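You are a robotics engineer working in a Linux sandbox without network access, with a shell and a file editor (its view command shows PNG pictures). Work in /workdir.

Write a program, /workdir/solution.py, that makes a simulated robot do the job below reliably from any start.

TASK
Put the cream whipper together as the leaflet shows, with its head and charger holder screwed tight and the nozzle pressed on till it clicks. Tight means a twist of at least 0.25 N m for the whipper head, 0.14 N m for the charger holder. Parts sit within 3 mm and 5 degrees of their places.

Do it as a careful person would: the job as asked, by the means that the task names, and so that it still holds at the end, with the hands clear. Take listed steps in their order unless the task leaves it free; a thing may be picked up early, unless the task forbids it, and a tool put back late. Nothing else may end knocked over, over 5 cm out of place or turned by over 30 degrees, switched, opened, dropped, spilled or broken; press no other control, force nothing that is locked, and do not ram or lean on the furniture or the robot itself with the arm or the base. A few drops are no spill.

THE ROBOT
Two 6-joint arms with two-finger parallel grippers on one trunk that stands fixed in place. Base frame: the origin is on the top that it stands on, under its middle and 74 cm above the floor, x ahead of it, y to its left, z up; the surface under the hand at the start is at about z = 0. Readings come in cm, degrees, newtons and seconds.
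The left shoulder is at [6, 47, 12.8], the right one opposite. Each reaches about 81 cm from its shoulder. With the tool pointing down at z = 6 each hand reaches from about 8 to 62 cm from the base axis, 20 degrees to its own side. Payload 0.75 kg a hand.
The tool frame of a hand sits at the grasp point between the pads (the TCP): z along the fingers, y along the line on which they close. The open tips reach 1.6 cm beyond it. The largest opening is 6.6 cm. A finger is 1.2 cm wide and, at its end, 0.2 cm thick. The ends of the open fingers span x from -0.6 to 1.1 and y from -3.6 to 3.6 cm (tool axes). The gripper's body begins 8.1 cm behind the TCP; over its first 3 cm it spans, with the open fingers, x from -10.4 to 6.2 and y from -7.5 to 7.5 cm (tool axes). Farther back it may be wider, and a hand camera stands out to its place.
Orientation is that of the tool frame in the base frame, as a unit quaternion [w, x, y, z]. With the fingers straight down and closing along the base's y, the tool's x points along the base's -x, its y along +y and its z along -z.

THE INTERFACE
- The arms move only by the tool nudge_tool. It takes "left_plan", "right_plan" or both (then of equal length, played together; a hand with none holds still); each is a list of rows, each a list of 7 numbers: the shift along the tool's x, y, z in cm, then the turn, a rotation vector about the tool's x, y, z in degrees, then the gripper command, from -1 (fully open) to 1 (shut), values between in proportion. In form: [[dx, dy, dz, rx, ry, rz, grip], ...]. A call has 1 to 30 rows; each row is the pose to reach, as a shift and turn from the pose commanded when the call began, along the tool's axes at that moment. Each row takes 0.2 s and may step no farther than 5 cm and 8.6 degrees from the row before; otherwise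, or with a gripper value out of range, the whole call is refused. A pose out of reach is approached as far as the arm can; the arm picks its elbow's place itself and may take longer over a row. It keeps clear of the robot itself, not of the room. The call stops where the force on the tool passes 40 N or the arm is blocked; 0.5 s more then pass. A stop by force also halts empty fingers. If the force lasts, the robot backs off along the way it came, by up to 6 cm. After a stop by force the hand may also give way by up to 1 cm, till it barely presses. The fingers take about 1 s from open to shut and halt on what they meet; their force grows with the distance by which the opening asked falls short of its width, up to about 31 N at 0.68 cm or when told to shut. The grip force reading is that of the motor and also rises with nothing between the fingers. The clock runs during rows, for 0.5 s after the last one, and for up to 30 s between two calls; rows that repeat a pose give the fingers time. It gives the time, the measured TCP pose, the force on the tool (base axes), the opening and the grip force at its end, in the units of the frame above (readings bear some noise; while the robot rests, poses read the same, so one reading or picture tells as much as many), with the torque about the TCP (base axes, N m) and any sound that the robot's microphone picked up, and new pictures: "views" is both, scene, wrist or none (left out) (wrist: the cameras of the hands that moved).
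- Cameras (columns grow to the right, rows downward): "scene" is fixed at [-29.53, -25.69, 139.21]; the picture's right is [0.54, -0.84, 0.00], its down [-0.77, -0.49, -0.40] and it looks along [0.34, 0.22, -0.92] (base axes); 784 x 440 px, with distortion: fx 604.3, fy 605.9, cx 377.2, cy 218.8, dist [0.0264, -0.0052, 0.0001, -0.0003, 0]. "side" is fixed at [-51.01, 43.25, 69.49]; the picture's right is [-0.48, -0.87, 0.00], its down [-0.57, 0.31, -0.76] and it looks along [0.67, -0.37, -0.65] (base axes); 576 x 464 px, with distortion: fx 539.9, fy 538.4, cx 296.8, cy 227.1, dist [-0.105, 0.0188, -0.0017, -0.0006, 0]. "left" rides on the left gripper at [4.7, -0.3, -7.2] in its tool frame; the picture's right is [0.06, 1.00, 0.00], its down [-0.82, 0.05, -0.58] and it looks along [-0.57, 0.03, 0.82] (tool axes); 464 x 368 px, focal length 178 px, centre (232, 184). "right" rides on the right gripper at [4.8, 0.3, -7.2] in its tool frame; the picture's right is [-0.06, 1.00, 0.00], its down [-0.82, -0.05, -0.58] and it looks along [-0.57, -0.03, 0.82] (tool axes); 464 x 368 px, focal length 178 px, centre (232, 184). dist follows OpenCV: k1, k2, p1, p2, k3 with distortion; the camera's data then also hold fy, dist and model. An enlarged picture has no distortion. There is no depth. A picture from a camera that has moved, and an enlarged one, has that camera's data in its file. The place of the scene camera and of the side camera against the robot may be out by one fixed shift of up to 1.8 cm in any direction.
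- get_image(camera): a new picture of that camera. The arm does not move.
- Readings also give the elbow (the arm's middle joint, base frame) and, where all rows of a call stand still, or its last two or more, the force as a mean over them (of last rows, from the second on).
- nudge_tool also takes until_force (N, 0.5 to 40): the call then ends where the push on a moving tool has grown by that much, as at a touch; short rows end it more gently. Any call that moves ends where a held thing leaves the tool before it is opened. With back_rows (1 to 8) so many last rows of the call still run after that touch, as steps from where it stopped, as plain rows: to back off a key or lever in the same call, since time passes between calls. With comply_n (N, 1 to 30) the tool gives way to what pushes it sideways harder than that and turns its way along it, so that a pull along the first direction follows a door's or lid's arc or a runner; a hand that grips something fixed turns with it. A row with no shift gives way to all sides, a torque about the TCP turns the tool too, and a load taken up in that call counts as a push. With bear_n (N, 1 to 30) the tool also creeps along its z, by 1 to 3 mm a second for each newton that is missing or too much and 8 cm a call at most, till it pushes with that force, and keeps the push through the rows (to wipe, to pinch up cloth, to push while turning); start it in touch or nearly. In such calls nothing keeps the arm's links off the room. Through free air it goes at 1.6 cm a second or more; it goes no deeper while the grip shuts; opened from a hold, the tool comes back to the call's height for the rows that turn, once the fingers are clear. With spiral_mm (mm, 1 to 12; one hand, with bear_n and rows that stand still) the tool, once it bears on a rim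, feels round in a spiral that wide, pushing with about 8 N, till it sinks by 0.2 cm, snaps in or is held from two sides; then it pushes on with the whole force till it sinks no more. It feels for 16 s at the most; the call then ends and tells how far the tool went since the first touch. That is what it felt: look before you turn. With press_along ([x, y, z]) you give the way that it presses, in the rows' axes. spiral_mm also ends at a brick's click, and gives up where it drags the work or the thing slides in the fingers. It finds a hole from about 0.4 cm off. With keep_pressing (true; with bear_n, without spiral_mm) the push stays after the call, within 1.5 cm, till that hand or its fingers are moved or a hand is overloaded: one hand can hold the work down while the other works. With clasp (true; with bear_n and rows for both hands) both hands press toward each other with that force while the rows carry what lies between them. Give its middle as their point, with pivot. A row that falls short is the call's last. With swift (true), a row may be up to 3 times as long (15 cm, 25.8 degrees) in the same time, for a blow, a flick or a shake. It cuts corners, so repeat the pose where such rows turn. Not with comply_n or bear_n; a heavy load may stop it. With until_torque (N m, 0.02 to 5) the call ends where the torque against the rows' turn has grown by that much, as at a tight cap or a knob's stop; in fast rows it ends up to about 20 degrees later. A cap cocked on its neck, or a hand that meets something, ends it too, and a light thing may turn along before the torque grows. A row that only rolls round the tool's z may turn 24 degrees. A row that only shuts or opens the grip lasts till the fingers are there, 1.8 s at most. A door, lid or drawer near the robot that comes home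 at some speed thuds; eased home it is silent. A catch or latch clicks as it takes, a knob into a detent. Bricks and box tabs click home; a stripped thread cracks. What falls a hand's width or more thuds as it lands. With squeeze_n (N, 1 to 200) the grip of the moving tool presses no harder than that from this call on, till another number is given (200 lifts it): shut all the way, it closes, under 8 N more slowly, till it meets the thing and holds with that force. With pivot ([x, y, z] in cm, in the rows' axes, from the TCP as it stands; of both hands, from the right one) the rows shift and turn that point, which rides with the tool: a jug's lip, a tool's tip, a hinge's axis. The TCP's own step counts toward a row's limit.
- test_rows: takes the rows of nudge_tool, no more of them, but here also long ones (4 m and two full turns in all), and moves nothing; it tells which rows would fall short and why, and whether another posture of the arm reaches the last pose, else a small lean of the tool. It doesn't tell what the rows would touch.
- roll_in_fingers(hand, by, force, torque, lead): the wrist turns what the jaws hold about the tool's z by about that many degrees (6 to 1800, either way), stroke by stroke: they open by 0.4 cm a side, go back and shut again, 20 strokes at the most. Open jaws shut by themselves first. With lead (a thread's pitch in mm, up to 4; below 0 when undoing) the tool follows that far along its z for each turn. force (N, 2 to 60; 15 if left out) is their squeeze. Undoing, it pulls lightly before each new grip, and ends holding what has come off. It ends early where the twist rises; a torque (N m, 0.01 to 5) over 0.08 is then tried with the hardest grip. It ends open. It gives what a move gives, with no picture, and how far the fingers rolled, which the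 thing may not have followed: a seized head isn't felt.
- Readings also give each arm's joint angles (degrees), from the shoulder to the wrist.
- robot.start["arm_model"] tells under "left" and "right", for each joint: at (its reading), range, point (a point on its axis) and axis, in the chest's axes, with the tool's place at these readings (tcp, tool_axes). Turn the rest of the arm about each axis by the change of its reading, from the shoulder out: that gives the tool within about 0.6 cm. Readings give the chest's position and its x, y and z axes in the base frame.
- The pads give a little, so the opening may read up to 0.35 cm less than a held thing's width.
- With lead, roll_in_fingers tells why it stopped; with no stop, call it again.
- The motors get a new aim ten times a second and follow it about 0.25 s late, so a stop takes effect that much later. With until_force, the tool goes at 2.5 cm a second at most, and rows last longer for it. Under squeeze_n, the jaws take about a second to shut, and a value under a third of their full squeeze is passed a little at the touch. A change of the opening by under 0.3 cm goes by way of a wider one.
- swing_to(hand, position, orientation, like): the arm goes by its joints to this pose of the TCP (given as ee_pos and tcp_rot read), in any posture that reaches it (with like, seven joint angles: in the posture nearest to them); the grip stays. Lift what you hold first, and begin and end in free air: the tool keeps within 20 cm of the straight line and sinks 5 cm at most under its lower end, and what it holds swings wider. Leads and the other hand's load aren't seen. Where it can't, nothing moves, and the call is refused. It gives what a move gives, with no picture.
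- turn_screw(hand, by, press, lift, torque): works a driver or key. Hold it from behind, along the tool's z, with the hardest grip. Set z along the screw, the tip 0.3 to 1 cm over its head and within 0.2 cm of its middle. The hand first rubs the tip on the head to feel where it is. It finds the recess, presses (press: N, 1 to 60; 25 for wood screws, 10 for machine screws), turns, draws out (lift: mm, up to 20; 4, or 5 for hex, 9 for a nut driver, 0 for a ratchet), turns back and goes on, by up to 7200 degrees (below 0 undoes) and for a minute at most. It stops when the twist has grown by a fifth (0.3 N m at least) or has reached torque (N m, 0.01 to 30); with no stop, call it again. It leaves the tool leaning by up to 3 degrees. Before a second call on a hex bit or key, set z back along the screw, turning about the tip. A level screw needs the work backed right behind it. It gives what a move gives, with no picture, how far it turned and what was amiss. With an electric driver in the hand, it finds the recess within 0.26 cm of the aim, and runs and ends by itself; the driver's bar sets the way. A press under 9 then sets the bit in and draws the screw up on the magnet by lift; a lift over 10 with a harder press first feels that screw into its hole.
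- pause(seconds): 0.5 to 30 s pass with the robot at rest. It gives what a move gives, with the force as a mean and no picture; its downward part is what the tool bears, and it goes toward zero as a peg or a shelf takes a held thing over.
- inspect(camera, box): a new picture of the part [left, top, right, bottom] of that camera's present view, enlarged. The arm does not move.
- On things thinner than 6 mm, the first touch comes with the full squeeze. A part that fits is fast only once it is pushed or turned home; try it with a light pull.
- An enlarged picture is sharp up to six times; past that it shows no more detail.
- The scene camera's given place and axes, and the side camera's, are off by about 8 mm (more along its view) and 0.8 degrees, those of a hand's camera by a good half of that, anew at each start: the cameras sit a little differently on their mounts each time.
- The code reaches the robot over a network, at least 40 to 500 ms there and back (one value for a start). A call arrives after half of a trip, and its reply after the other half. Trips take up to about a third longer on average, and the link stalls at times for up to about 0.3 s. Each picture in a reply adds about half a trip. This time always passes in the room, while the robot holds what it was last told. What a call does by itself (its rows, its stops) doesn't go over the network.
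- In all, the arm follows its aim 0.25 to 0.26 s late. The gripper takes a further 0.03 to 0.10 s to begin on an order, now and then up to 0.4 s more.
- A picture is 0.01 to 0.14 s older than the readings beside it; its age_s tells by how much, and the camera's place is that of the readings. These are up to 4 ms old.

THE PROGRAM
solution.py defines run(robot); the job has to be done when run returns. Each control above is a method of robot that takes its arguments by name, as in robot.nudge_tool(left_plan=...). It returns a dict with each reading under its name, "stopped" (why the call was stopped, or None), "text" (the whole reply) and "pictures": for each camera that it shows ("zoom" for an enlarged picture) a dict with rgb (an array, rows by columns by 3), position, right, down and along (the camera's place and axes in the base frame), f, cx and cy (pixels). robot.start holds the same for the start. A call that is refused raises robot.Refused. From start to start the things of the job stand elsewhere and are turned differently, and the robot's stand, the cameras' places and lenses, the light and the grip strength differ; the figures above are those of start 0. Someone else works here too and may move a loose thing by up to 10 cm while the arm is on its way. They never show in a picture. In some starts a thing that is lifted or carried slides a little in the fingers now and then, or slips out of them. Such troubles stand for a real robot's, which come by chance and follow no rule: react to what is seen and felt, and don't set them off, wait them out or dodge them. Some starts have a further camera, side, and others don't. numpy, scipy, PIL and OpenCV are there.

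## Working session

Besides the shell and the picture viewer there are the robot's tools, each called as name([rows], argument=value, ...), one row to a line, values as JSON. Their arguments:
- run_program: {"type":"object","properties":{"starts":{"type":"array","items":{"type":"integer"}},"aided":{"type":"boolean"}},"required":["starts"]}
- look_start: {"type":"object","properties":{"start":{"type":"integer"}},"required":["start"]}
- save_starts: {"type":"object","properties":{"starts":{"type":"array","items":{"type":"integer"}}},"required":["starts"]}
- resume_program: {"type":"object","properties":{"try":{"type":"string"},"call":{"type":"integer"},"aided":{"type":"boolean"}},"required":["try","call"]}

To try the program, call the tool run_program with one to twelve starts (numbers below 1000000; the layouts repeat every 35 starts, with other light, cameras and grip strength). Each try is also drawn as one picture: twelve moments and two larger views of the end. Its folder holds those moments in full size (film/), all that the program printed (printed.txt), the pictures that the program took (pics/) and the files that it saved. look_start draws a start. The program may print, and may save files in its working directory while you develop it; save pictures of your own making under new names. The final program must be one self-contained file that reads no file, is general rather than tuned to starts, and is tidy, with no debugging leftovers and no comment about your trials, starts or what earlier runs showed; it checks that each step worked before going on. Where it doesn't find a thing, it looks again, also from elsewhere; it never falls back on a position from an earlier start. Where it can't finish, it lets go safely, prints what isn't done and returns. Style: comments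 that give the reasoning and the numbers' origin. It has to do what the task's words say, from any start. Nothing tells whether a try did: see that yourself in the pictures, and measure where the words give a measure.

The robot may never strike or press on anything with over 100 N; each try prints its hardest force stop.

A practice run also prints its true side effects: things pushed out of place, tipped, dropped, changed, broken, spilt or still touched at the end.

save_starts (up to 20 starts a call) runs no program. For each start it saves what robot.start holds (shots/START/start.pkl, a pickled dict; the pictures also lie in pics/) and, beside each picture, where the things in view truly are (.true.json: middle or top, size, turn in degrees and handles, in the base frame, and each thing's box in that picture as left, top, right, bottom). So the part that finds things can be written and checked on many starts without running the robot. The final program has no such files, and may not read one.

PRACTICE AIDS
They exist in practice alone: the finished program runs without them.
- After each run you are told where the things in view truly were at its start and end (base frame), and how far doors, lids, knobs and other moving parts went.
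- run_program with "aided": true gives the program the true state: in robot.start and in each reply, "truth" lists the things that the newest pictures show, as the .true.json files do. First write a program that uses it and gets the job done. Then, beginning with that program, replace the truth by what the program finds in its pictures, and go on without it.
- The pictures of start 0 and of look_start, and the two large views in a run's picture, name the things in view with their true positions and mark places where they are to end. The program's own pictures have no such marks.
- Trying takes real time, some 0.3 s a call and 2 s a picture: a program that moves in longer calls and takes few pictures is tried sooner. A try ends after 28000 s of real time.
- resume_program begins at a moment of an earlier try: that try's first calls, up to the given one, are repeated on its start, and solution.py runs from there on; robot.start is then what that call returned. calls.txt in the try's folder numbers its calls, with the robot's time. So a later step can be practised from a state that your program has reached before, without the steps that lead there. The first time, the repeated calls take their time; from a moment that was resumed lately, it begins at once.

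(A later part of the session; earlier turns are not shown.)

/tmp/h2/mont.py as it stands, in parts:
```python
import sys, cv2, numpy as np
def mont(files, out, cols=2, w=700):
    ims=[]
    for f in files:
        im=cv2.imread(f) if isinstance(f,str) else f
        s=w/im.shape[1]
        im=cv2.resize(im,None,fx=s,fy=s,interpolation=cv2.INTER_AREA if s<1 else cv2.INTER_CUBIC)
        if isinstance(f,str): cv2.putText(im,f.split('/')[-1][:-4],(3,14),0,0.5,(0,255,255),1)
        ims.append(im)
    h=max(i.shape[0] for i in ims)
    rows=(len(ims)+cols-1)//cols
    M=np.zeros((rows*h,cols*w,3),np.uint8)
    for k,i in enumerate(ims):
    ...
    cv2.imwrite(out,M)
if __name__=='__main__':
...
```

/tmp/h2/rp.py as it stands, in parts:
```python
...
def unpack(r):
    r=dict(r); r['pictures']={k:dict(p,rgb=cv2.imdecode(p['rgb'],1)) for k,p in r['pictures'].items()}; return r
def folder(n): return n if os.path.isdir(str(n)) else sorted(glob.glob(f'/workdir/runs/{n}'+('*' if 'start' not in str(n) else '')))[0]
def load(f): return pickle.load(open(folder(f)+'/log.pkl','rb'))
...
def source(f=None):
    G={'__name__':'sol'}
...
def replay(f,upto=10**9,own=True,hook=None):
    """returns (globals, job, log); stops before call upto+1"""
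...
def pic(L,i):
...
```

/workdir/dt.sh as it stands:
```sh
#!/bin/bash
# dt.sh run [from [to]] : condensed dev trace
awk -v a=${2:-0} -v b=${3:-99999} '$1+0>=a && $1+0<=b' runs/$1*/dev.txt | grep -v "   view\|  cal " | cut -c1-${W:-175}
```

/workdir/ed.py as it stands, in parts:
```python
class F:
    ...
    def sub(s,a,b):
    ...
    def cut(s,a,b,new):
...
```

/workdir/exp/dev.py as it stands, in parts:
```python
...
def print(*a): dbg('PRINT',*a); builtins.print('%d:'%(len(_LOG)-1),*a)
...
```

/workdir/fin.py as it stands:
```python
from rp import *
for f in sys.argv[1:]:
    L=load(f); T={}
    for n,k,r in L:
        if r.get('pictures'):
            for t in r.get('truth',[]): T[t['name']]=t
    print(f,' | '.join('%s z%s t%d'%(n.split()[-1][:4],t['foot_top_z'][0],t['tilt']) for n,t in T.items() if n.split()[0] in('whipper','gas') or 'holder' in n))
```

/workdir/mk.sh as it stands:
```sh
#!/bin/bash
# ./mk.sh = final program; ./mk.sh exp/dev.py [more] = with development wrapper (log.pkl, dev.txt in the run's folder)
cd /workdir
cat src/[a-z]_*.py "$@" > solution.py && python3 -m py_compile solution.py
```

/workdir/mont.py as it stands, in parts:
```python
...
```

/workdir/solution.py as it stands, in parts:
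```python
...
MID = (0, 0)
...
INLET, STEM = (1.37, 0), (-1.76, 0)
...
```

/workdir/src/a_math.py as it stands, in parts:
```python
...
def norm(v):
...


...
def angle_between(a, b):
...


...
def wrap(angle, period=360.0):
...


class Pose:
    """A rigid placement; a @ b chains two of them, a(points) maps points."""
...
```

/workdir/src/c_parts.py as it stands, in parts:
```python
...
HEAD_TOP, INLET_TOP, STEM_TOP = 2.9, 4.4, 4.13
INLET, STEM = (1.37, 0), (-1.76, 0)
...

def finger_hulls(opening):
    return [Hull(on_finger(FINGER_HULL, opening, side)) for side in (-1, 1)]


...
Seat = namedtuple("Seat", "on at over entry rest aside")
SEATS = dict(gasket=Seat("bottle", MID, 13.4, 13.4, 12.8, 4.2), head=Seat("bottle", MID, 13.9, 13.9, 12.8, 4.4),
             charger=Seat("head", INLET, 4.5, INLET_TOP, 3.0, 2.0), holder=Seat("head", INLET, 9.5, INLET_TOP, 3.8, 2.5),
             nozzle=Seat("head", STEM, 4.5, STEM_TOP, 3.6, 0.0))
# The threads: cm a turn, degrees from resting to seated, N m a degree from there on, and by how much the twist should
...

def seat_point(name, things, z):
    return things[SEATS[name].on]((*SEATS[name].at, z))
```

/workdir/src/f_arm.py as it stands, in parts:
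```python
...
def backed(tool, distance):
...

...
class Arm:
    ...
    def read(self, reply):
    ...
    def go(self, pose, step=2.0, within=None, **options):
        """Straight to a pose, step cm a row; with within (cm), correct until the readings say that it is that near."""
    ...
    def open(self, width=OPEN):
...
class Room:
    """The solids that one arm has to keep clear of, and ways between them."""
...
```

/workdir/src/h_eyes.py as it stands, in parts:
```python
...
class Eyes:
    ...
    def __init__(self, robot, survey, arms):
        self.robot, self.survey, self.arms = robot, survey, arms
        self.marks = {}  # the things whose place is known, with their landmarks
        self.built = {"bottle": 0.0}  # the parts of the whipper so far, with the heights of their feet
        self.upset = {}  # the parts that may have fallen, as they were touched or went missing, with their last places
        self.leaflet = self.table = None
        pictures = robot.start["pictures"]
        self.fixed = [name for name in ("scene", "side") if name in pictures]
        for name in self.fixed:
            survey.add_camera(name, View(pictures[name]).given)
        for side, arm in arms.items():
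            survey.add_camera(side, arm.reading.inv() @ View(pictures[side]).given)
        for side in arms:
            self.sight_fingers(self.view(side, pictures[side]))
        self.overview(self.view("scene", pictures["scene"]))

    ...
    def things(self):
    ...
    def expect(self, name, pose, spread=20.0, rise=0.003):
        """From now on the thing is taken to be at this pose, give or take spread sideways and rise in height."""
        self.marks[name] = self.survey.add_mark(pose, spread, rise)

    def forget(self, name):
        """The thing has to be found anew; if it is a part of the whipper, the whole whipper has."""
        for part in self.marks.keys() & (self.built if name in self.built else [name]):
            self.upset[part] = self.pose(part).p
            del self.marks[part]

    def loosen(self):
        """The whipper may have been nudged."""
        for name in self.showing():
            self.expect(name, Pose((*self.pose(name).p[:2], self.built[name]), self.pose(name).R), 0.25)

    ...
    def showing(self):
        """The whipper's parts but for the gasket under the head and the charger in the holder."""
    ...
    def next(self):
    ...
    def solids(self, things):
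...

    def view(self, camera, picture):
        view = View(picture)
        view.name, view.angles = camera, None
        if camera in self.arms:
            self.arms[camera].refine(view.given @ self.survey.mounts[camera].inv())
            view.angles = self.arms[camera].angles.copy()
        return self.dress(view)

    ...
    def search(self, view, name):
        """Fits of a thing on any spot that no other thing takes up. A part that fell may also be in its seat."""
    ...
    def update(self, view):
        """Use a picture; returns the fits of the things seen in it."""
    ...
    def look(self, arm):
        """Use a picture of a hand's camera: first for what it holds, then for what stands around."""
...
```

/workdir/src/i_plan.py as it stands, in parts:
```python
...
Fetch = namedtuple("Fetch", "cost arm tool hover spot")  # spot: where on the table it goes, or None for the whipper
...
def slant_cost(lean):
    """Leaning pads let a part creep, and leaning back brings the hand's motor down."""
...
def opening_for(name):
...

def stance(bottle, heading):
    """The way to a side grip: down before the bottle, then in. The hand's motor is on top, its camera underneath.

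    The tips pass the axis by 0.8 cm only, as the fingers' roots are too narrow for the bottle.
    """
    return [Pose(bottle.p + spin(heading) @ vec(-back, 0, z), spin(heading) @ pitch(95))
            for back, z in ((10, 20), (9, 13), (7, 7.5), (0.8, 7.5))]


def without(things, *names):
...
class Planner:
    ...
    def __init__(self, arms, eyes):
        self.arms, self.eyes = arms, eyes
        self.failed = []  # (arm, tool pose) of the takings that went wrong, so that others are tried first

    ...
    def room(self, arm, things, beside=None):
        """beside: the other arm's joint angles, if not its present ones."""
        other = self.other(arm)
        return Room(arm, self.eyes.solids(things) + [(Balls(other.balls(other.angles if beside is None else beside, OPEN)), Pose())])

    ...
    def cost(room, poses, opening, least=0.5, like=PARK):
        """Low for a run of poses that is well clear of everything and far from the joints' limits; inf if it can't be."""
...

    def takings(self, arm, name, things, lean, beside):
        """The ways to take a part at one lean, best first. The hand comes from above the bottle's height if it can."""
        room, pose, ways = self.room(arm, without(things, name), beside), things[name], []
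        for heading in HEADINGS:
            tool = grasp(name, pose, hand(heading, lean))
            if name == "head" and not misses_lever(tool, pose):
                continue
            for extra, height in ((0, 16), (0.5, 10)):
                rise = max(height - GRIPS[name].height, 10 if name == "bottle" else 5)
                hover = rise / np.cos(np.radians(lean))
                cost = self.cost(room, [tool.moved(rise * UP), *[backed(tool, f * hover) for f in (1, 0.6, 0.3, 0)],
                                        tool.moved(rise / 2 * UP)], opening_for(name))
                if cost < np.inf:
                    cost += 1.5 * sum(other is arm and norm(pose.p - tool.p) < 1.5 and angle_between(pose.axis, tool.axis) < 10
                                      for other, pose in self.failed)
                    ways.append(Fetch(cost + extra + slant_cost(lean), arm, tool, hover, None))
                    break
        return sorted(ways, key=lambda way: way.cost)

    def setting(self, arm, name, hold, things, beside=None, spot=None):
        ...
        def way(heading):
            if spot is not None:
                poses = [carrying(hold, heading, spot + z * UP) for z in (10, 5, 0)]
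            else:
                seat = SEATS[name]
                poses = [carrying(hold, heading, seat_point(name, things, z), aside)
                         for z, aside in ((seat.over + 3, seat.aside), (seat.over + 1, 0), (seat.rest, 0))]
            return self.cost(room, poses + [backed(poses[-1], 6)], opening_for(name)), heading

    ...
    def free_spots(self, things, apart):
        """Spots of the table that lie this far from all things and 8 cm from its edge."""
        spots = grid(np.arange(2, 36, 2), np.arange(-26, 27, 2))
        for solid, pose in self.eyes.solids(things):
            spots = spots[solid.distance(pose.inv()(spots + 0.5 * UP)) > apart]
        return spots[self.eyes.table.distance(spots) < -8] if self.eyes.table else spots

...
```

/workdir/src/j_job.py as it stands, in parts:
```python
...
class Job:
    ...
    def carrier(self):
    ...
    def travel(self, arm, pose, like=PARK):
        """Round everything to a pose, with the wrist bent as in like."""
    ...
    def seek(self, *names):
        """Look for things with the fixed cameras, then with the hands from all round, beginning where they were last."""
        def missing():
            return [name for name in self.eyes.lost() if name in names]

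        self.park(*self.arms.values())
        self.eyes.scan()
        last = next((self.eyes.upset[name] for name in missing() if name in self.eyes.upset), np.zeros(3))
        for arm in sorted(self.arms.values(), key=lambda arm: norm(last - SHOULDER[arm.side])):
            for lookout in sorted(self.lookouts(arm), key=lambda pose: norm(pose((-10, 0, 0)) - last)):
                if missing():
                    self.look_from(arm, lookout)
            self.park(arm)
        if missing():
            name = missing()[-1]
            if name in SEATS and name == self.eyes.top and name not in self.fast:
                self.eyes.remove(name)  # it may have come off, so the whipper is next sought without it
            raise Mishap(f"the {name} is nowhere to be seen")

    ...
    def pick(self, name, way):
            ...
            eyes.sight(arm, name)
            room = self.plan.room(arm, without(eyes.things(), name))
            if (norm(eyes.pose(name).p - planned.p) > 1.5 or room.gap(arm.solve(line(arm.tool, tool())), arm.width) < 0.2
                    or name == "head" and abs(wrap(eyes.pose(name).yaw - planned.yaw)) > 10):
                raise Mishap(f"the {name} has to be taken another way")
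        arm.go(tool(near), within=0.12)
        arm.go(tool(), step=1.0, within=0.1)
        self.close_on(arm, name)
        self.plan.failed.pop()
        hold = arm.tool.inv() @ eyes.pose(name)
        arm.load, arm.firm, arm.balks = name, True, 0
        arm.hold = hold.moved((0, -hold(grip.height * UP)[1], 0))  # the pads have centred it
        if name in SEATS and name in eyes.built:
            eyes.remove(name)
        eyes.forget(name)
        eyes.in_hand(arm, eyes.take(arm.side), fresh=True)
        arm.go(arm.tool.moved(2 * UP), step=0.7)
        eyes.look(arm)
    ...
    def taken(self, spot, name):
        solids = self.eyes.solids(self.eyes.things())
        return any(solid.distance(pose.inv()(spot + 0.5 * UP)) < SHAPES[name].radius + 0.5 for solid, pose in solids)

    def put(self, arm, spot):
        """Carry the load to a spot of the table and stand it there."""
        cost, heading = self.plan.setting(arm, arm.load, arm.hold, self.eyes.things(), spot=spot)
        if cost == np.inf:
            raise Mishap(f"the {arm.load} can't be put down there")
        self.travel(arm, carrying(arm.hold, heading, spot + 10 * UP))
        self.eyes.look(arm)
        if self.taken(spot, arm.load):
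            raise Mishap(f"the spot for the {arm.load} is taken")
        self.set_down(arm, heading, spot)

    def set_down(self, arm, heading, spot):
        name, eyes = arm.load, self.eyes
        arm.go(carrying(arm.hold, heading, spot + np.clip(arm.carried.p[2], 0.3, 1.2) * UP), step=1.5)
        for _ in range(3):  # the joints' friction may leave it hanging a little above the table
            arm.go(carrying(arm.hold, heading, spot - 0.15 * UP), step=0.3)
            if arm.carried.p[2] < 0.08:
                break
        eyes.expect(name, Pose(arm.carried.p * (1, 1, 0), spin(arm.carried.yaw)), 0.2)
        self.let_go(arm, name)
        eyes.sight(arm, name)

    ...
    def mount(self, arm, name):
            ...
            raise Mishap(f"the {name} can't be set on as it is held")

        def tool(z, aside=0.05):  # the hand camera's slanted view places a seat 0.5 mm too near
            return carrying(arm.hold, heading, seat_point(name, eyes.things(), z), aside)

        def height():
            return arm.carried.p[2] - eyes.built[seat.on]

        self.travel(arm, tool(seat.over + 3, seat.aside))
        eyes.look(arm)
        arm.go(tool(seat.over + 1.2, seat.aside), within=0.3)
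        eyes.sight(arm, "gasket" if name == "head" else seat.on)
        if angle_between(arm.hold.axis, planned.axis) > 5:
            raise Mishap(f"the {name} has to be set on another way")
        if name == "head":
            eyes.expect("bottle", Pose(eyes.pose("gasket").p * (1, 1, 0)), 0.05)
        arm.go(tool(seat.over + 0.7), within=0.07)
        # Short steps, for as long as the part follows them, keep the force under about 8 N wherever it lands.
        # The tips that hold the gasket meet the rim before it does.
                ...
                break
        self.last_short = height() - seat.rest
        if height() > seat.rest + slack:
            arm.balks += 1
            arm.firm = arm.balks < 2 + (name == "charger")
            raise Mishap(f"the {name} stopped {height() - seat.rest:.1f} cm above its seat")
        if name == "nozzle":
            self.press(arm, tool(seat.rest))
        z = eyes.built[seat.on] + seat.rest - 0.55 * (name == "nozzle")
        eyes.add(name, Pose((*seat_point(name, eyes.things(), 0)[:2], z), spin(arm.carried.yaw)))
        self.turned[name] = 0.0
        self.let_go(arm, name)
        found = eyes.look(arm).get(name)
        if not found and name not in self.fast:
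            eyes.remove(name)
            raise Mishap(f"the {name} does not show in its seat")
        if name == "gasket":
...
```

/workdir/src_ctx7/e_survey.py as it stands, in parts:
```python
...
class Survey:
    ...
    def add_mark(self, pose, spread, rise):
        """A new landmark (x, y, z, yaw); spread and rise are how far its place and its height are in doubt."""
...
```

View /workdir/v/m.png

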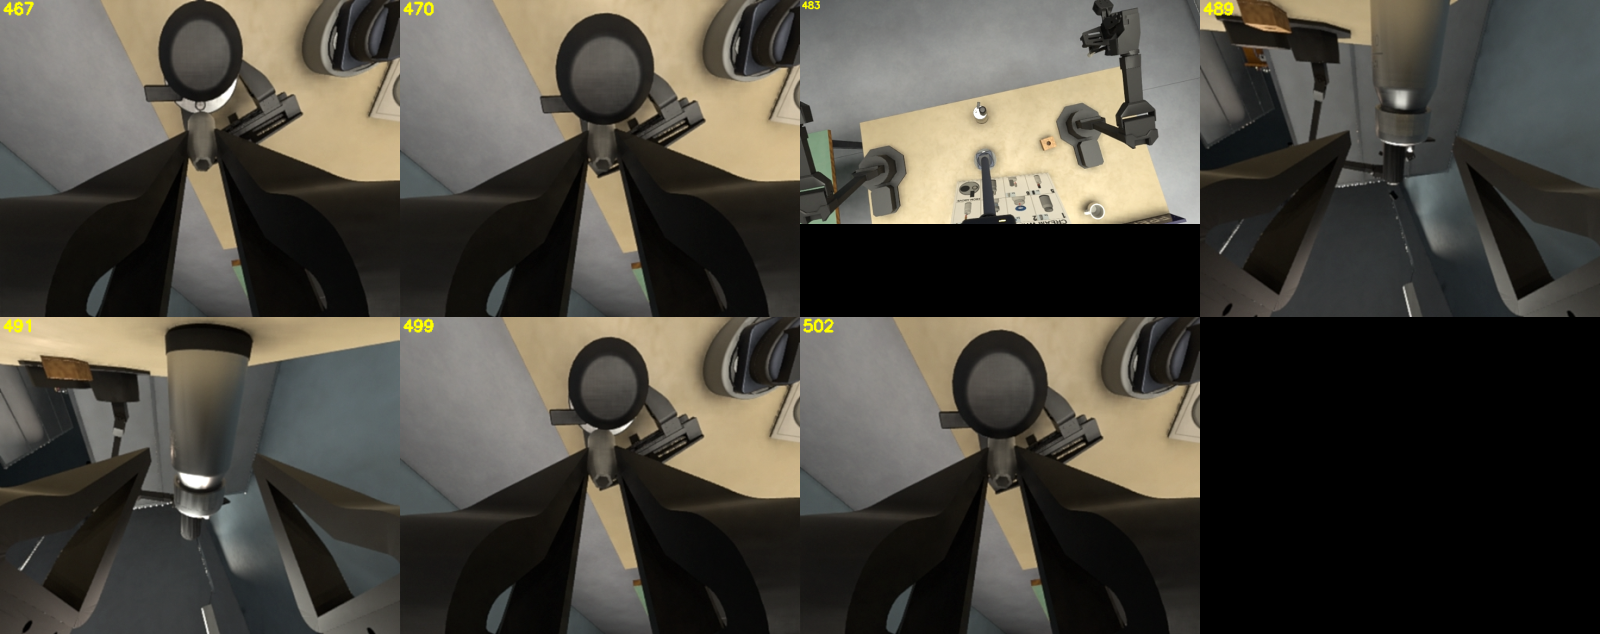

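```bash
cd /workdir && for r in 028_start8 028_start18 029_start3 029_start4 029_start7 029_start9 029_start14; do echo $r; grep -A14 ">> mount .* nozzle" runs/$r/dev.txt | grep "mount\|sight\|PRINT\|view" | cut -c1-150; done; cat > t51.py <<'E'
from rp import *
import re
ims=[]
for r in '028_start8 028_start18 029_start3 029_start4 029_start7 029_start9 029_start14'.split():
    L=load(r); T=open(folder(r)+'/dev.txt').read().split('\n')
    for l in T:
        if re.search('>> mount .* nozzle',l):
            i=int(l.split()[0]); js=[j for j in range(i,len(L)) if L[j][2]['pictures']][:2]
            for j in js[1:]:
                im=np.clip(pic(L,j)['rgb'][...,::-1]*1.2,0,255).astype('u1').copy(); cv2.putText(im,r[4:]+' '+str(j),(3,16),0,.6,(0,255,255),2); ims.append(im)
mont(ims,'v/m.png',4,400)
E
python3 t51.py
```

```text
028_start8
453  855 >> mount right nozzle
456  867   view right hea:0.60[0.54 0.19]y2 hol:0.60[0.44 0.28] 
458  868   view right hea:0.56[0.53 0.19]y2 hol:0.59[0.41 0.28] 
458  868   sight head 0.56 [0.52 0.2 ]y2 fit-mark [-0.08  0.04 -0.12] tilt 0.5 true z [11.9, 16.3]
470  882   view right hea:0.55[0.43 0.21]y2 hol:0.73[0.4 0.3] noz:0.64[0.46 0.27] TILT2 
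470  882 PRINT the nozzle leans by 0.7 degrees
028_start18
693 1491 >> mount right nozzle
696 1503   view right hea:0.42[0.12 0.05]y-1 hol:0.78[0.16 0.06] 
700 1508   view right hea:0.56[0.1  0.07]y-1 hol:0.77[0.16 0.05] 
700 1508   sight head 0.56 [0.08 0.09]y-1 fit-mark [ 0.09  0.   -0.41] tilt 0.3 true z [11.9, 16.3]
719 1530   view right hea:0.61[0.06 0.04]y-1 hol:0.74[0.15 0.03] noz:0.58[ 0.17 -0.  ] 
719 1530 PRINT the nozzle leans by 2.1 degrees
029_start3
532  974 >> mount right nozzle
534  981   view right bot:0.63[0.01 0.11] hea:0.58[ 0.03 -0.06]y0 hol:0.57[-0.01 -0.09] 
536  983   view right bot:0.67[-0.    0.07] hea:0.56[ 0.04 -0.07]y1 hol:0.44[-0.   -0.08] 
536  983   sight head 0.56 [ 0.07 -0.07]y2 fit-mark [-0.    0.01  0.02] tilt 0.6 true z [11.9, 16.3]
029_start4
487  978 >> mount left nozzle
489  985   view left hea:0.48[-0.06 -0.08]y1 hol:0.83[-0.01 -0.03] 
492  988   view left hol:0.80[-0.   -0.04] 
492  988 PRINT the head does not show where it should
499 1011 PRINT the bottle is not where it was
516 1046 >> mount left nozzle
519 1058   view left hea:0.47[0.04 0.27]y-4 hol:0.88[-0.05 -0.04] 
522 1061   view left hol:0.79[-0.06 -0.03] 
522 1061 PRINT the head does not show where it should
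529 1082 PRINT the bottle is not where it was
545 1118 >> mount left nozzle
548 1129   view left hea:0.41[-0.13 -0.14]y1 hol:0.88[ 0.   -0.08] 
551 1133   view left hea:0.57[-0.14 -0.11]y0 hol:0.81[ 0.01 -0.08] 
551 1133   sight head 0.57 [-0.14 -0.08]y0 fit-mark [-0.01 -0.01  0.05] tilt 0.2 true z [11.9, 16.4]
571 1159   view left hea:0.58[-0.14 -0.11]y1 hol:0.84[-0.   -0.09] noz:0.35[-0.01 -0.02] 
571 1159 PRINT the nozzle leans by 2.0 degrees
029_start7
433  817 >> mount left nozzle
436  826   view left hea:0.56[-0.01 -0.42]y-1 hol:0.75[ 0.06 -0.41] 
438  828   view left hea:0.52[-0.02 -0.43]y-1 hol:0.60[ 0.03 -0.4 ] 
438  828   sight head 0.52 [-0.05 -0.46]y-2 fit-mark [-0.01  0.01 -0.01] tilt 0.4 true z [11.9, 16.3]
453  848   view left hea:0.49[-0.06 -0.44]y-2 hol:0.67[ 0.01 -0.41] noz:0.38[-0.14 -0.4 ] 
453  848 PRINT the nozzle leans by 1.7 degrees
029_start9
441  844 >> mount left nozzle
444  858   view left hea:0.49[0.06 0.01]y2 hol:0.89[0.13 0.04] 
447  861 PRINT the nozzle does not show in the fingers as it should
451  870   view left  
457  878   view left noz:0.31[0.01 0.  ] 
457  878   sight nozzle 0.31 [0. 0.] fit-mark [-0.05 -0.02  0.1 ] tilt 0.5 true z [0.0, 4.4]
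461  884   view left noz:0.47[ 0.01 -0.01] 
470  896 >> mount left nozzle
472  901   view left hea:0.49[0.06 0.  ]y1 hol:0.86[0.14 0.02] 
474  904   view left hea:0.62[0.06 0.01]y1 hol:0.76[0.13 0.02] 
474  904   sight head 0.62 [ 0.11 -0.26]y5 fit-mark [-0.02  0.02  0.2 ] tilt 0.2 true z [11.9, 16.3]
489  924   view left hea:0.62[-0.02 -0.18]y2 hol:0.82[0.03 0.1 ] noz:0.43[ 0.1  -0.01] TILT2 
489  924 PRINT the nozzle leans by 3.3 degrees
029_start14
471  870 >> mount right nozzle
474  880 PRINT the nozzle has slid by 0.7 cm and swivelled by 5 degrees in the fingers
474  880   view right hea:0.60[0.05 0.25]y-0 hol:0.83[0.09 0.24] 
476  882   view right hea:0.68[0.   0.28]y0 hol:0.91[0.03 0.22] 
476  882   sight head 0.68 [-0.03  0.31]y1 fit-mark [ 0.01 -0.04 -0.34] tilt 0.2 true z [11.9, 16.3]
```

View /workdir/v/m.png

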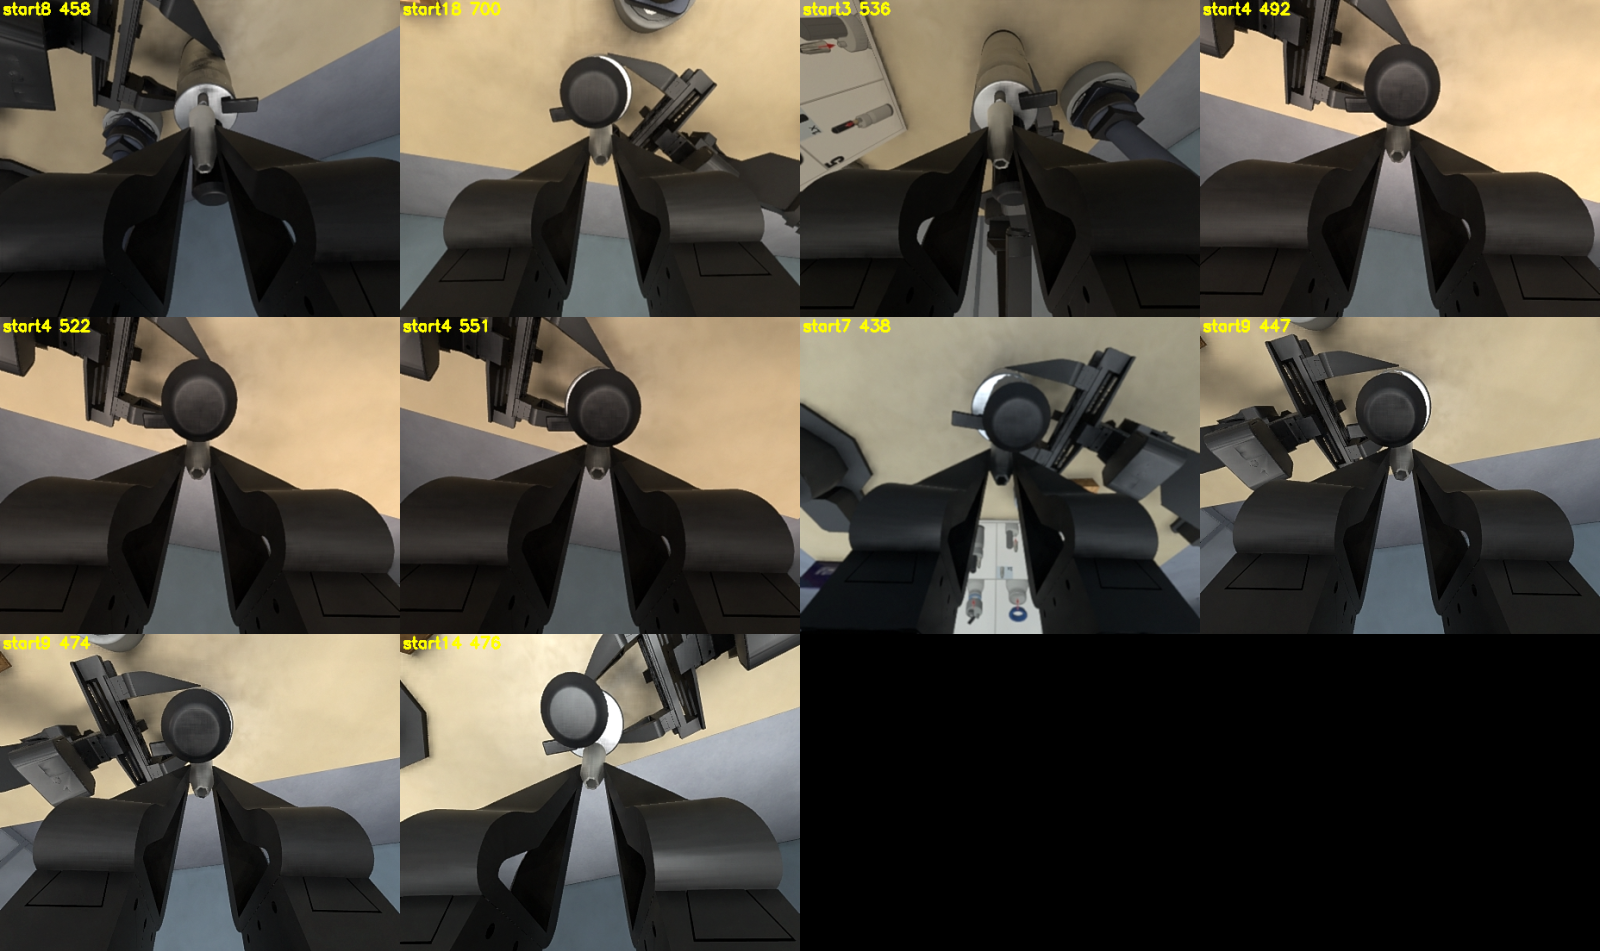

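```bash
cd /workdir && ./dt.sh 029_start13 690 2000 | grep -v "TRUE nozzle in" | tail -50; python3 fin.py 029_start{3,4,7,9,14}
```

```text
692 1479   hand nozzle 0.40/0.39 pinch [ 0.34 -0.02  2.27] axis [ 0.01 -0.   -1.  ] w 1.29 err [-0.08  0.18  0.06] tilt 0.1/1
692 1479 PRINT the head does not show where it should
692 1479 >> regroup
693 1481 >> stow right
693 1481 >> put right [18. -6.  0.]
694 1485 REPLY ['stopped in row 14 (right hand): the force on the tool passed its limit at 40 N (the readings are from after the stop); the commanded pose is now the measured 
694 1485   TRUE bottle at [19.7 -3.7  6.9] moved [-0.2 -0.6  0.2] tilt 5
694 1485   TRUE gasket at [19.6 -4.3 13.6] moved [-0.3 -1.1  0.2] tilt 5
694 1485   TRUE charger at [19.3 -6.2 18.2] moved [-0.1 -2.1  0. ] tilt 8
694 1485   TRUE head at [20.3 -4.6 14.3] moved [-0.1 -2.3  0.2] tilt 5
694 1485   TRUE holder at [19.3 -6.1 18.8] moved [-0.2 -1.6  0.1] tilt 5
694 1485 PRINT the right arm stopped (stopped in row 14 (right hand): the force on the tool passed its limit at 40 N (the readings are from after the stop); the commanded pose
694 1485 >> regroup
695 1487 >> stow right
695 1487 >> put right [16. -6.  0.]
696 1494   TRUE bottle at [17.9 -4.3  7.3] moved [-1.8 -0.6  0.4] tilt 18
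696 1494   TRUE gasket at [16.2 -5.4 13.6] moved [-3.4 -1.1  0. ] tilt 18
696 1494   TRUE charger at [14.7 -7.7 17.8] moved [-4.6 -1.5 -0.4] tilt 20
696 1494   TRUE head at [16.7 -5.8 14.4] moved [-3.6 -1.2  0.1] tilt 18
696 1494   TRUE holder at [14.6 -7.7 18.4] moved [-4.7 -1.6 -0.4] tilt 18
697 1497 REPLY ['stopped in row 12 (right hand): the force on the tool passed its limit at 40 N (the readings are from after the stop); the commanded pose is now the measured 
697 1497   TRUE gasket at [15.8 -5.  13.6] moved [-0.4  0.4  0. ] tilt 18
697 1497   TRUE charger at [13.9 -7.  17.8] moved [-0.8  0.7  0. ] tilt 21
697 1497   TRUE holder at [13.8 -7.  18.4] moved [-0.8  0.7  0. ] tilt 18
697 1497 PRINT the right arm stopped (stopped in row 12 (right hand): the force on the tool passed its limit at 40 N (the readings are from after the stop); the commanded pose
697 1497 >> regroup
698 1498 >> stow right
698 1498 >> put right [18. -6.  0.]
699 1506   TRUE bottle at [18.4 -5.2  7.3] moved [ 0.5 -0.9  0. ] tilt 21
699 1506   TRUE gasket at [17.8 -7.4 13.5] moved [ 2.  -2.4 -0.1] tilt 21
699 1506   TRUE charger at [ 17.4 -10.5  17.5] moved [ 3.5 -3.5 -0.3] tilt 23
699 1506   TRUE head at [18.5 -7.8 14.3] moved [ 1.8 -2.  -0.1] tilt 21
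699 1506   TRUE holder at [ 17.4 -10.6  18.1] moved [ 3.6 -3.6 -0.3] tilt 21
700 1510   TRUE bottle at [19.2 -5.2  7.3] moved [0.8 0.  0. ] tilt 20
700 1510   TRUE gasket at [19.4 -7.5 13.5] moved [ 1.6 -0.1  0. ] tilt 20
700 1510   TRUE charger at [ 19.7 -10.6  17.5] moved [ 2.3 -0.1  0. ] tilt 23
700 1510   TRUE head at [20.2 -7.8 14.2] moved [ 1.7  0.  -0.1] tilt 20
700 1510   TRUE holder at [ 19.7 -10.6  18.1] moved [2.3 0.  0. ] tilt 20
701 1510 PRINT the nozzle does not show in the fingers as it should
701 1510 >> regroup
703 1515 REPLY ['heard: thud', 'stopped in row 9 (left hand): the held thing left the tool; the commanded pose is now the measured one']
703 1515   TRUE bottle at [ 21.1 -12.3   3. ] moved [ 1.9 -7.1 -4.3] tilt 91
703 1515   TRUE gasket at [ 22.9 -18.7   3. ] moved [  3.5 -11.2 -10.5] tilt 91
703 1515   TRUE charger at [ 24.3 -23.3   1.4] moved [  4.6 -12.7 -16.1] tilt 93
703 1515   TRUE head at [ 23.8 -19.2   2.9] moved [  3.6 -11.4 -11.3] tilt 91
703 1515   TRUE holder at [ 24.4 -23.8   1.5] moved [  4.7 -13.2 -16.6] tilt 91
703 1515 PRINT the right arm stopped (stopped in row 9 (left hand): the held thing left the tool; the commanded pose is now the measured one)
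703 1515 >> release
707 1523 PRINT the bottle is not where it was
707 1523 PRINT not done: nozzle home
029_start3 bott z0.0 t0 | gask z12.8 t0 | char z14.9 t0 | head z11.9 t0 | hold z15.1 t0 | nozz z14.9 t0
029_start4 bott z0.0 t0 | gask z12.8 t0 | char z14.9 t0 | head z11.9 t0 | hold z15.1 t0 | nozz z14.9 t0
029_start7 bott z0.0 t0 | gask z12.8 t0 | char z14.9 t0 | head z11.9 t0 | hold z15.1 t0 | nozz z14.9 t0
029_start9 bott z0.0 t0 | gask z12.8 t0 | char z14.9 t0 | head z11.9 t0 | hold z15.1 t0 | nozz z14.9 t2
029_start14 bott z0.0 t0 | gask z12.8 t0 | char z14.9 t0 | head z11.9 t0 | hold z15.1 t0 | nozz z14.9 t0
```

```bash
cd /workdir && ./dt.sh 029_start9 425 490; ./dt.sh 029_start14 455 490
```

```text
427  828   sight nozzle 0.52 [-0.04  0.01] fit-mark [ 0.01 -0.01  0.04] tilt 0.4 true z [0.0, 4.4]
429  830   sight nozzle 0.55 [-0.04  0.03] fit-mark [ 0.03 -0.04  0.11] tilt 0.2 true z [0.0, 4.4]
438  840   hand nozzle 0.26/0.28 pinch [0.33 0.01 1.45] axis [-0. -0. -1.] w 1.33 err [0.08 0.08 0.02] tilt 0.2/0
440  842   hand nozzle 0.30/0.31 pinch [0.35 0.02 1.46] axis [-0.01 -0.   -1.  ] w 1.33 err [ 0.1   0.08 -0.03] tilt 0.4/0
441  844 >> steady
441  844 >> mount left nozzle
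444  858   hand nozzle 0.33/0.34 pinch [0.37 0.03 1.3 ] axis [-0. -0. -1.] w 1.33 err [ 0.06 -0.02  0.15] tilt 0.7/0
447  861 PRINT the nozzle does not show in the fingers as it should
447  861 >> regroup
449  864 ADVANCE ('nozzle', 'home')
449  864 >> stow left
449  864 >> put left [20. 16.  0.]
451  870   hand nozzle 0.42/0.40 pinch [0.38 0.04 1.37] axis [ 0.01 -0.   -1.  ] w 1.33 err [ 0.11 -0.01  0.02] tilt 0.7/1
457  878   sight nozzle 0.31 [0. 0.] fit-mark [-0.05 -0.02  0.1 ] tilt 0.5 true z [0.0, 4.4]
457  878 ADVANCE ('nozzle', 'home')
457  878 >> pick nozzle left lean 0 cost 2.3
461  884   sight nozzle 0.47 [ 0.02 -0.03] fit-mark [-0.03 -0.01  0.08] tilt 0.5 true z [0.0, 4.4]
463  886   sight nozzle 0.33 [0.02 0.  ] fit-mark [-0.03 -0.01  0.06] tilt 0.4 true z [0.0, 4.4]
467  891   hand nozzle 0.25/0.26 pinch [0.37 0.01 1.37] axis [-0.  0. -1.] w 1.36 err [0.14 0.03 0.06] tilt 0.1/0
469  893   hand nozzle 0.28/0.27 pinch [0.38 0.02 1.29] axis [-0.  0. -1.] w 1.36 err [ 0.02 -0.02  0.08] tilt 0.4/0
470  896 >> steady
470  896 >> mount left nozzle
472  901   hand nozzle 0.34/0.33 pinch [0.39 0.03 1.17] axis [ 0.02  0.   -1.  ] w 1.36 err [ 0.09 -0.01  0.27] tilt 1.2/0
474  904   hand nozzle 0.26/0.27 pinch [0.4  0.03 1.16] axis [ 0.03  0.   -1.  ] w 1.36 err [-0.01  0.03  0.3 ] tilt 0.5/2
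474  904   sight head 0.62 [ 0.11 -0.26]y5 fit-mark [-0.02  0.02  0.2 ] tilt 0.2 true z [11.9, 16.3]
481  915 >> press left 
482  916   press 4 [0.06 0.01 0.07] [-0.13 -0.01 -0.2 ] [-1.3, 5.3, 7.1]
483  918   press 6 [ 0.05 -0.    0.06] [-0.01 -0.02 -0.2 ] [2.0, -3.0, 11.2]
484  919   press 8 [ 0.06  0.01 -0.15] [-0.01 -0.02 -0.19] [0.9, -0.6, 10.9]
485  920 REPLY ['heard: snap']
485  920   press 10 [ 0.04  0.02 -0.34] [0.12 0.07 0.04] [1.8, -2.4, 17.9]
489  924 PRINT the nozzle leans by 3.3 degrees
489  924   short 0.10
464  861   sight bottle 0.83 [-0.12  0.2 ] fit-mark [-0.13 -0.09 -0.  ] tilt 0.1 true z [0.0, 13.4]
466  863   sight bottle 0.66 [-0.11  0.23] fit-mark [0.03 0.   0.  ] tilt 0.2 true z [0.0, 13.4]
471  870 >> mount right nozzle
472  877   TRUE charger at [18.8 -9.7 18.2] moved [ 0.  -0.5  0.1] tilt 0
472  877   TRUE nozzle in right moved [-0.17  0.08  0.27] tilt 0
473  880   TRUE nozzle in right moved [-0.1   0.09  0.21] tilt 1
474  880 PRINT the nozzle has slid by 0.7 cm and swivelled by 5 degrees in the fingers
474  880   hand nozzle 0.46/0.37 pinch [ 0.22 -0.01  1.93] axis [ 0.09  0.01 -1.  ] w 1.29 err [0.06 0.17 0.3 ] tilt 6.0/1
476  882   hand nozzle 0.51/0.40 pinch [ 0.26 -0.01  2.04] axis [ 0.05  0.01 -1.  ] w 1.29 err [-0.01  0.19  0.19] tilt 2.2/5
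476  882   sight head 0.68 [-0.03  0.31]y1 fit-mark [ 0.01 -0.04 -0.34] tilt 0.2 true z [11.9, 16.3]
485  892 >> press right 
486  893   press 4 [ 0.08 -0.13 -0.01] [ 0.14  0.07 -0.22] [-2.4, -6.0, 5.7]
487  894   press 6 [ 0.07 -0.09 -0.04] [-0.13 -0.11 -0.33] [-3.5, -10.0, 6.9]
488  895 REPLY ['heard: snap']
488  895   press 8 [ 0.07 -0.05 -0.31] [-0.56  0.08 -0.21] [-1.8, -7.6, 7.2]
489  896   press 8 [ 0.05 -0.08 -0.45] [-0.25 -0.09 -0.35] [3.3, 3.9, 14.5]
490  897   press 8 [ 0.05 -0.08 -0.45] [-0.14 -0.11 -0.36] [-2.1, -7.9, 12.8]
```

```bash
cd /workdir && cat ed.py; cat > t52.py <<'E'
from rp import *
import pickle,io
G=source(); globals().update({k:v for k,v in G.items() if not k.startswith('__') and k not in('print','load','fit')})
def ck(run,call):
    u=G['_Up'](open(folder(run)+'/ck%03d.pkl'%call,'rb')); u.robot=None
    import __main__
    return u.load()
G2,J,L=replay('029_start13',469)
E=J.eyes; arm=J.arms['right']; T=E.things()
P=pic(L,467)
print(T['head'].yaw,G2['bearing'](arm.tool.R[:,1])-90)
for dh in (0,15,30):
  hd=T['head'].yaw+180+dh
  for z in (5.7,7.5):
    row=[]
    for aside in (0,1,1.5,2,2.5,3,3.5,4):
        tool=G2['carrying'](arm.hold,hd,G2['seat_point']('nozzle',T,z),aside)
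        v=G2['View'](P,tool@E.survey.mount('right')); v.covers=[(h,tool) for h in G2['finger_hulls'](arm.width)]+[(G2['NOZZLE'],tool@arm.hold)]
        o=G2['Outline'](v,G2['HEAD'],T['head'],[(G2['HOLDER'],T['holder'])]); o2=G2['Outline'](v,G2['HOLDER'],T['holder'])
        row.append('%.2f/%d/%.1f'%(len(o)/o.total,np.isin(o.number,(4,5)).sum(),len(o2)/o2.total))
    print(dh,z,*row)
E
python3 t52.py 2>&1 | tail -8
```

```text
class F:
    def __init__(s,f): s.f='/workdir/'+(f if '/' in f else [x for x in __import__('glob').glob('src/%s_*.py'%f,root_dir='/workdir')][0]); s.s=open(s.f).read()
    def sub(s,a,b):
        assert s.s.count(a)==1,(s.s.count(a),a); s.s=s.s.replace(a,b); open(s.f,'w').write(s.s); return s
    def all(s,a,b):
        assert a in s.s,a; s.s=s.s.replace(a,b); open(s.f,'w').write(s.s); return s
    def cut(s,a,b,new):
        i=s.s.index(a); j=s.s.index(b,i) if b else len(s.s); s.s=s.s[:i]+new+s.s[j:]; open(s.f,'w').write(s.s); return s
44: the right arm builds the whipper at [20. -2.]
-110.47243339882857 74.85390376254384
0 5.7 0.19/0/1.0 0.47/14/0.7 0.55/15/0.6 0.56/15/0.4 0.59/15/0.6 0.59/14/0.4 0.54/10/0.2 0.51/10/0.1
0 7.5 0.38/5/1.0 0.55/15/0.9 0.58/15/0.7 0.59/15/0.5 0.59/14/0.7 0.60/13/0.6 0.57/10/0.3 0.54/10/0.1
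15 5.7 0.28/0/1.0 0.51/14/0.7 0.55/14/0.6 0.57/15/0.4 0.59/14/0.6 0.59/14/0.4 0.55/10/0.2 0.50/10/0.1
15 7.5 0.42/6/1.0 0.57/14/0.9 0.58/14/0.7 0.58/14/0.5 0.59/14/0.7 0.59/13/0.5 0.57/10/0.4 0.54/10/0.2
30 5.7 0.39/4/1.0 0.50/15/0.9 0.56/14/0.8 0.58/15/0.7 0.56/14/0.6 0.55/14/0.4 0.51/10/0.3 0.47/10/0.2
30 7.5 0.48/13/1.0 0.57/15/1.0 0.58/14/0.8 0.59/14/0.8 0.59/14/0.7 0.57/14/0.6 0.54/10/0.4 0.51/10/0.3
```

```bash
cd /workdir && cp -r src src_ctx8 && cat > e1.py <<'E'
from ed import F
h=F('h')
h.sub("self.upset = {}  # the parts that may have fallen, as they were touched or went missing, with their last places",
      "self.upset = {}  # the things that were taken up or have gone missing, with their last poses")
h.sub("""        self.marks[name] = self.survey.add_mark(pose, spread, rise)
""","""        self.marks[name] = self.survey.add_mark(pose, spread, rise)
        self.upset.pop(name, None)
""")
h.sub("self.upset[part] = self.pose(part).p\n","self.upset[part] = self.pose(part)\n")
h.sub("""        for name in self.showing():
            self.expect(name, Pose((*self.pose(name).p[:2]""","""        for name in [name for name in self.showing() if name in self.marks]:
            self.expect(name, Pose((*self.pose(name).p[:2]""")
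h.sub("""    def view(self, camera, picture):""",'''    def obstacles(self, things):
        """What an arm keeps clear of: also the last place of a missing thing, as it may well still be there."""
        return self.solids({**without(self.upset, *[arm.load for arm in self.arms.values()]), **things})

    def view(self, camera, picture):''')
i=F('i')
i.sub("return Room(arm, self.eyes.solids(things) + [","return Room(arm, self.eyes.obstacles(things) + [")
i.sub("        for solid, pose in self.eyes.solids(things):\n            spots","        for solid, pose in self.eyes.obstacles(things):\n            spots")
i.sub('''def stance(bottle, heading):''','''def peek(name, things, heading):
    """How far beyond its seat a part is held at first. The nozzle needs that only if the holder is on the camera's side."""
    return 0.0 if name == "nozzle" and abs(wrap(heading - things["head"].yaw)) < 90 else SEATS[name].aside


def stance(bottle, heading):''')
i.sub("self.failed = []  # (arm, tool pose) of the takings that went wrong, so that others are tried first",
      "self.failed = []  # (arm, tool pose) of the takings and settings that went wrong, so that others are tried first")
i.sub('''    def takings(self, arm''','''    def misgiving(self, arm, tool, axis):
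        """A surcharge for each failure at this place with this axis of the tool pointing the same way."""
        return 1.5 * sum(other is arm and norm(pose.p - tool.p) < 1.5 and angle_between(pose.R[:, axis], tool.R[:, axis]) < 12
                         for other, pose in self.failed)

    def takings(self, arm''')
i.sub('''                    cost += 1.5 * sum(other is arm and norm(pose.p - tool.p) < 1.5 and angle_between(pose.axis, tool.axis) < 10
                                      for other, pose in self.failed)
                    ways.append(Fetch(cost + extra + slant_cost(lean), arm, tool, hover, None))''','''                    ways.append(Fetch(cost + extra + slant_cost(lean) + self.misgiving(arm, tool, 2), arm, tool, hover, None))''')
i.sub("((seat.over + 3, seat.aside), (seat.over + 1, 0), (seat.rest, 0))]","((seat.over + 3, peek(name, things, heading)), (seat.over + 1, 0), (seat.rest, 0))]")
i.sub("return self.cost(room, poses + [backed(poses[-1], 6)], opening_for(name)), heading","return self.cost(room, poses + [backed(poses[-1], 6)], opening_for(name)) + self.misgiving(arm, poses[-1], 1), heading")
F('c').sub('nozzle=Seat("head", STEM, 4.5, STEM_TOP, 3.6, 0.0)','nozzle=Seat("head", STEM, 4.5, STEM_TOP, 3.6, 2.0)')
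j=F('j')
j.sub("last = next((self.eyes.upset[name] for name","last = next((self.eyes.upset[name].p for name")
j.sub("solids = self.eyes.solids(self.eyes.things())","solids = self.eyes.obstacles(self.eyes.things())")
j.sub('''        self.travel(arm, tool(seat.over + 3, seat.aside))
        eyes.look(arm)
        arm.go(tool(seat.over + 1.2, seat.aside), within=0.3)''','''        self.plan.failed.append((arm, tool(seat.rest)))  # till it has worked
        self.travel(arm, tool(seat.over + 3, peek(name, eyes.things(), heading)))
        eyes.look(arm)
        arm.go(tool(seat.over + 1.2, peek(name, eyes.things(), heading)), within=0.3)''')
j.sub('''        z = eyes.built[seat.on] + seat.rest - 0.55''','''        self.plan.failed.pop()
        z = eyes.built[seat.on] + seat.rest - 0.55''')
F('z').sub("    for _ in range(3):\n        if job.carrier():","    for _ in range(5):\n        if job.carrier():")
E
python3 e1.py && grep -n "entry" src/*.py
```

```text
src/c_parts.py:132:Seat = namedtuple("Seat", "on at over entry rest aside")
```

```bash
cd /workdir && cat > e2.py <<'E'
from ed import F
c=F('c')
c.sub('''# where it passes over everything, begins to enter and comes to rest; and how far aside it must be to let the hand
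# camera see the seat.''','''# where it passes over everything and where it comes to rest; and how far aside it must be to let the hand camera see
# the seat.''')
c.cut('Seat = namedtuple("Seat"','# The threads:','''Seat = namedtuple("Seat", "on at over rest aside")
SEATS = dict(gasket=Seat("bottle", MID, 13.4, 12.8, 4.2), head=Seat("bottle", MID, 13.9, 12.8, 4.4),
             charger=Seat("head", INLET, 4.5, 3.0, 2.0), holder=Seat("head", INLET, 9.5, 3.8, 2.5),
             nozzle=Seat("head", STEM, 4.5, 3.6, 2.0))
''')
E
python3 e2.py && ./mk.sh exp/dev.py && python3 -c "
import ast;ast.parse(open('solution.py').read())"
```

```text
(no output)
```

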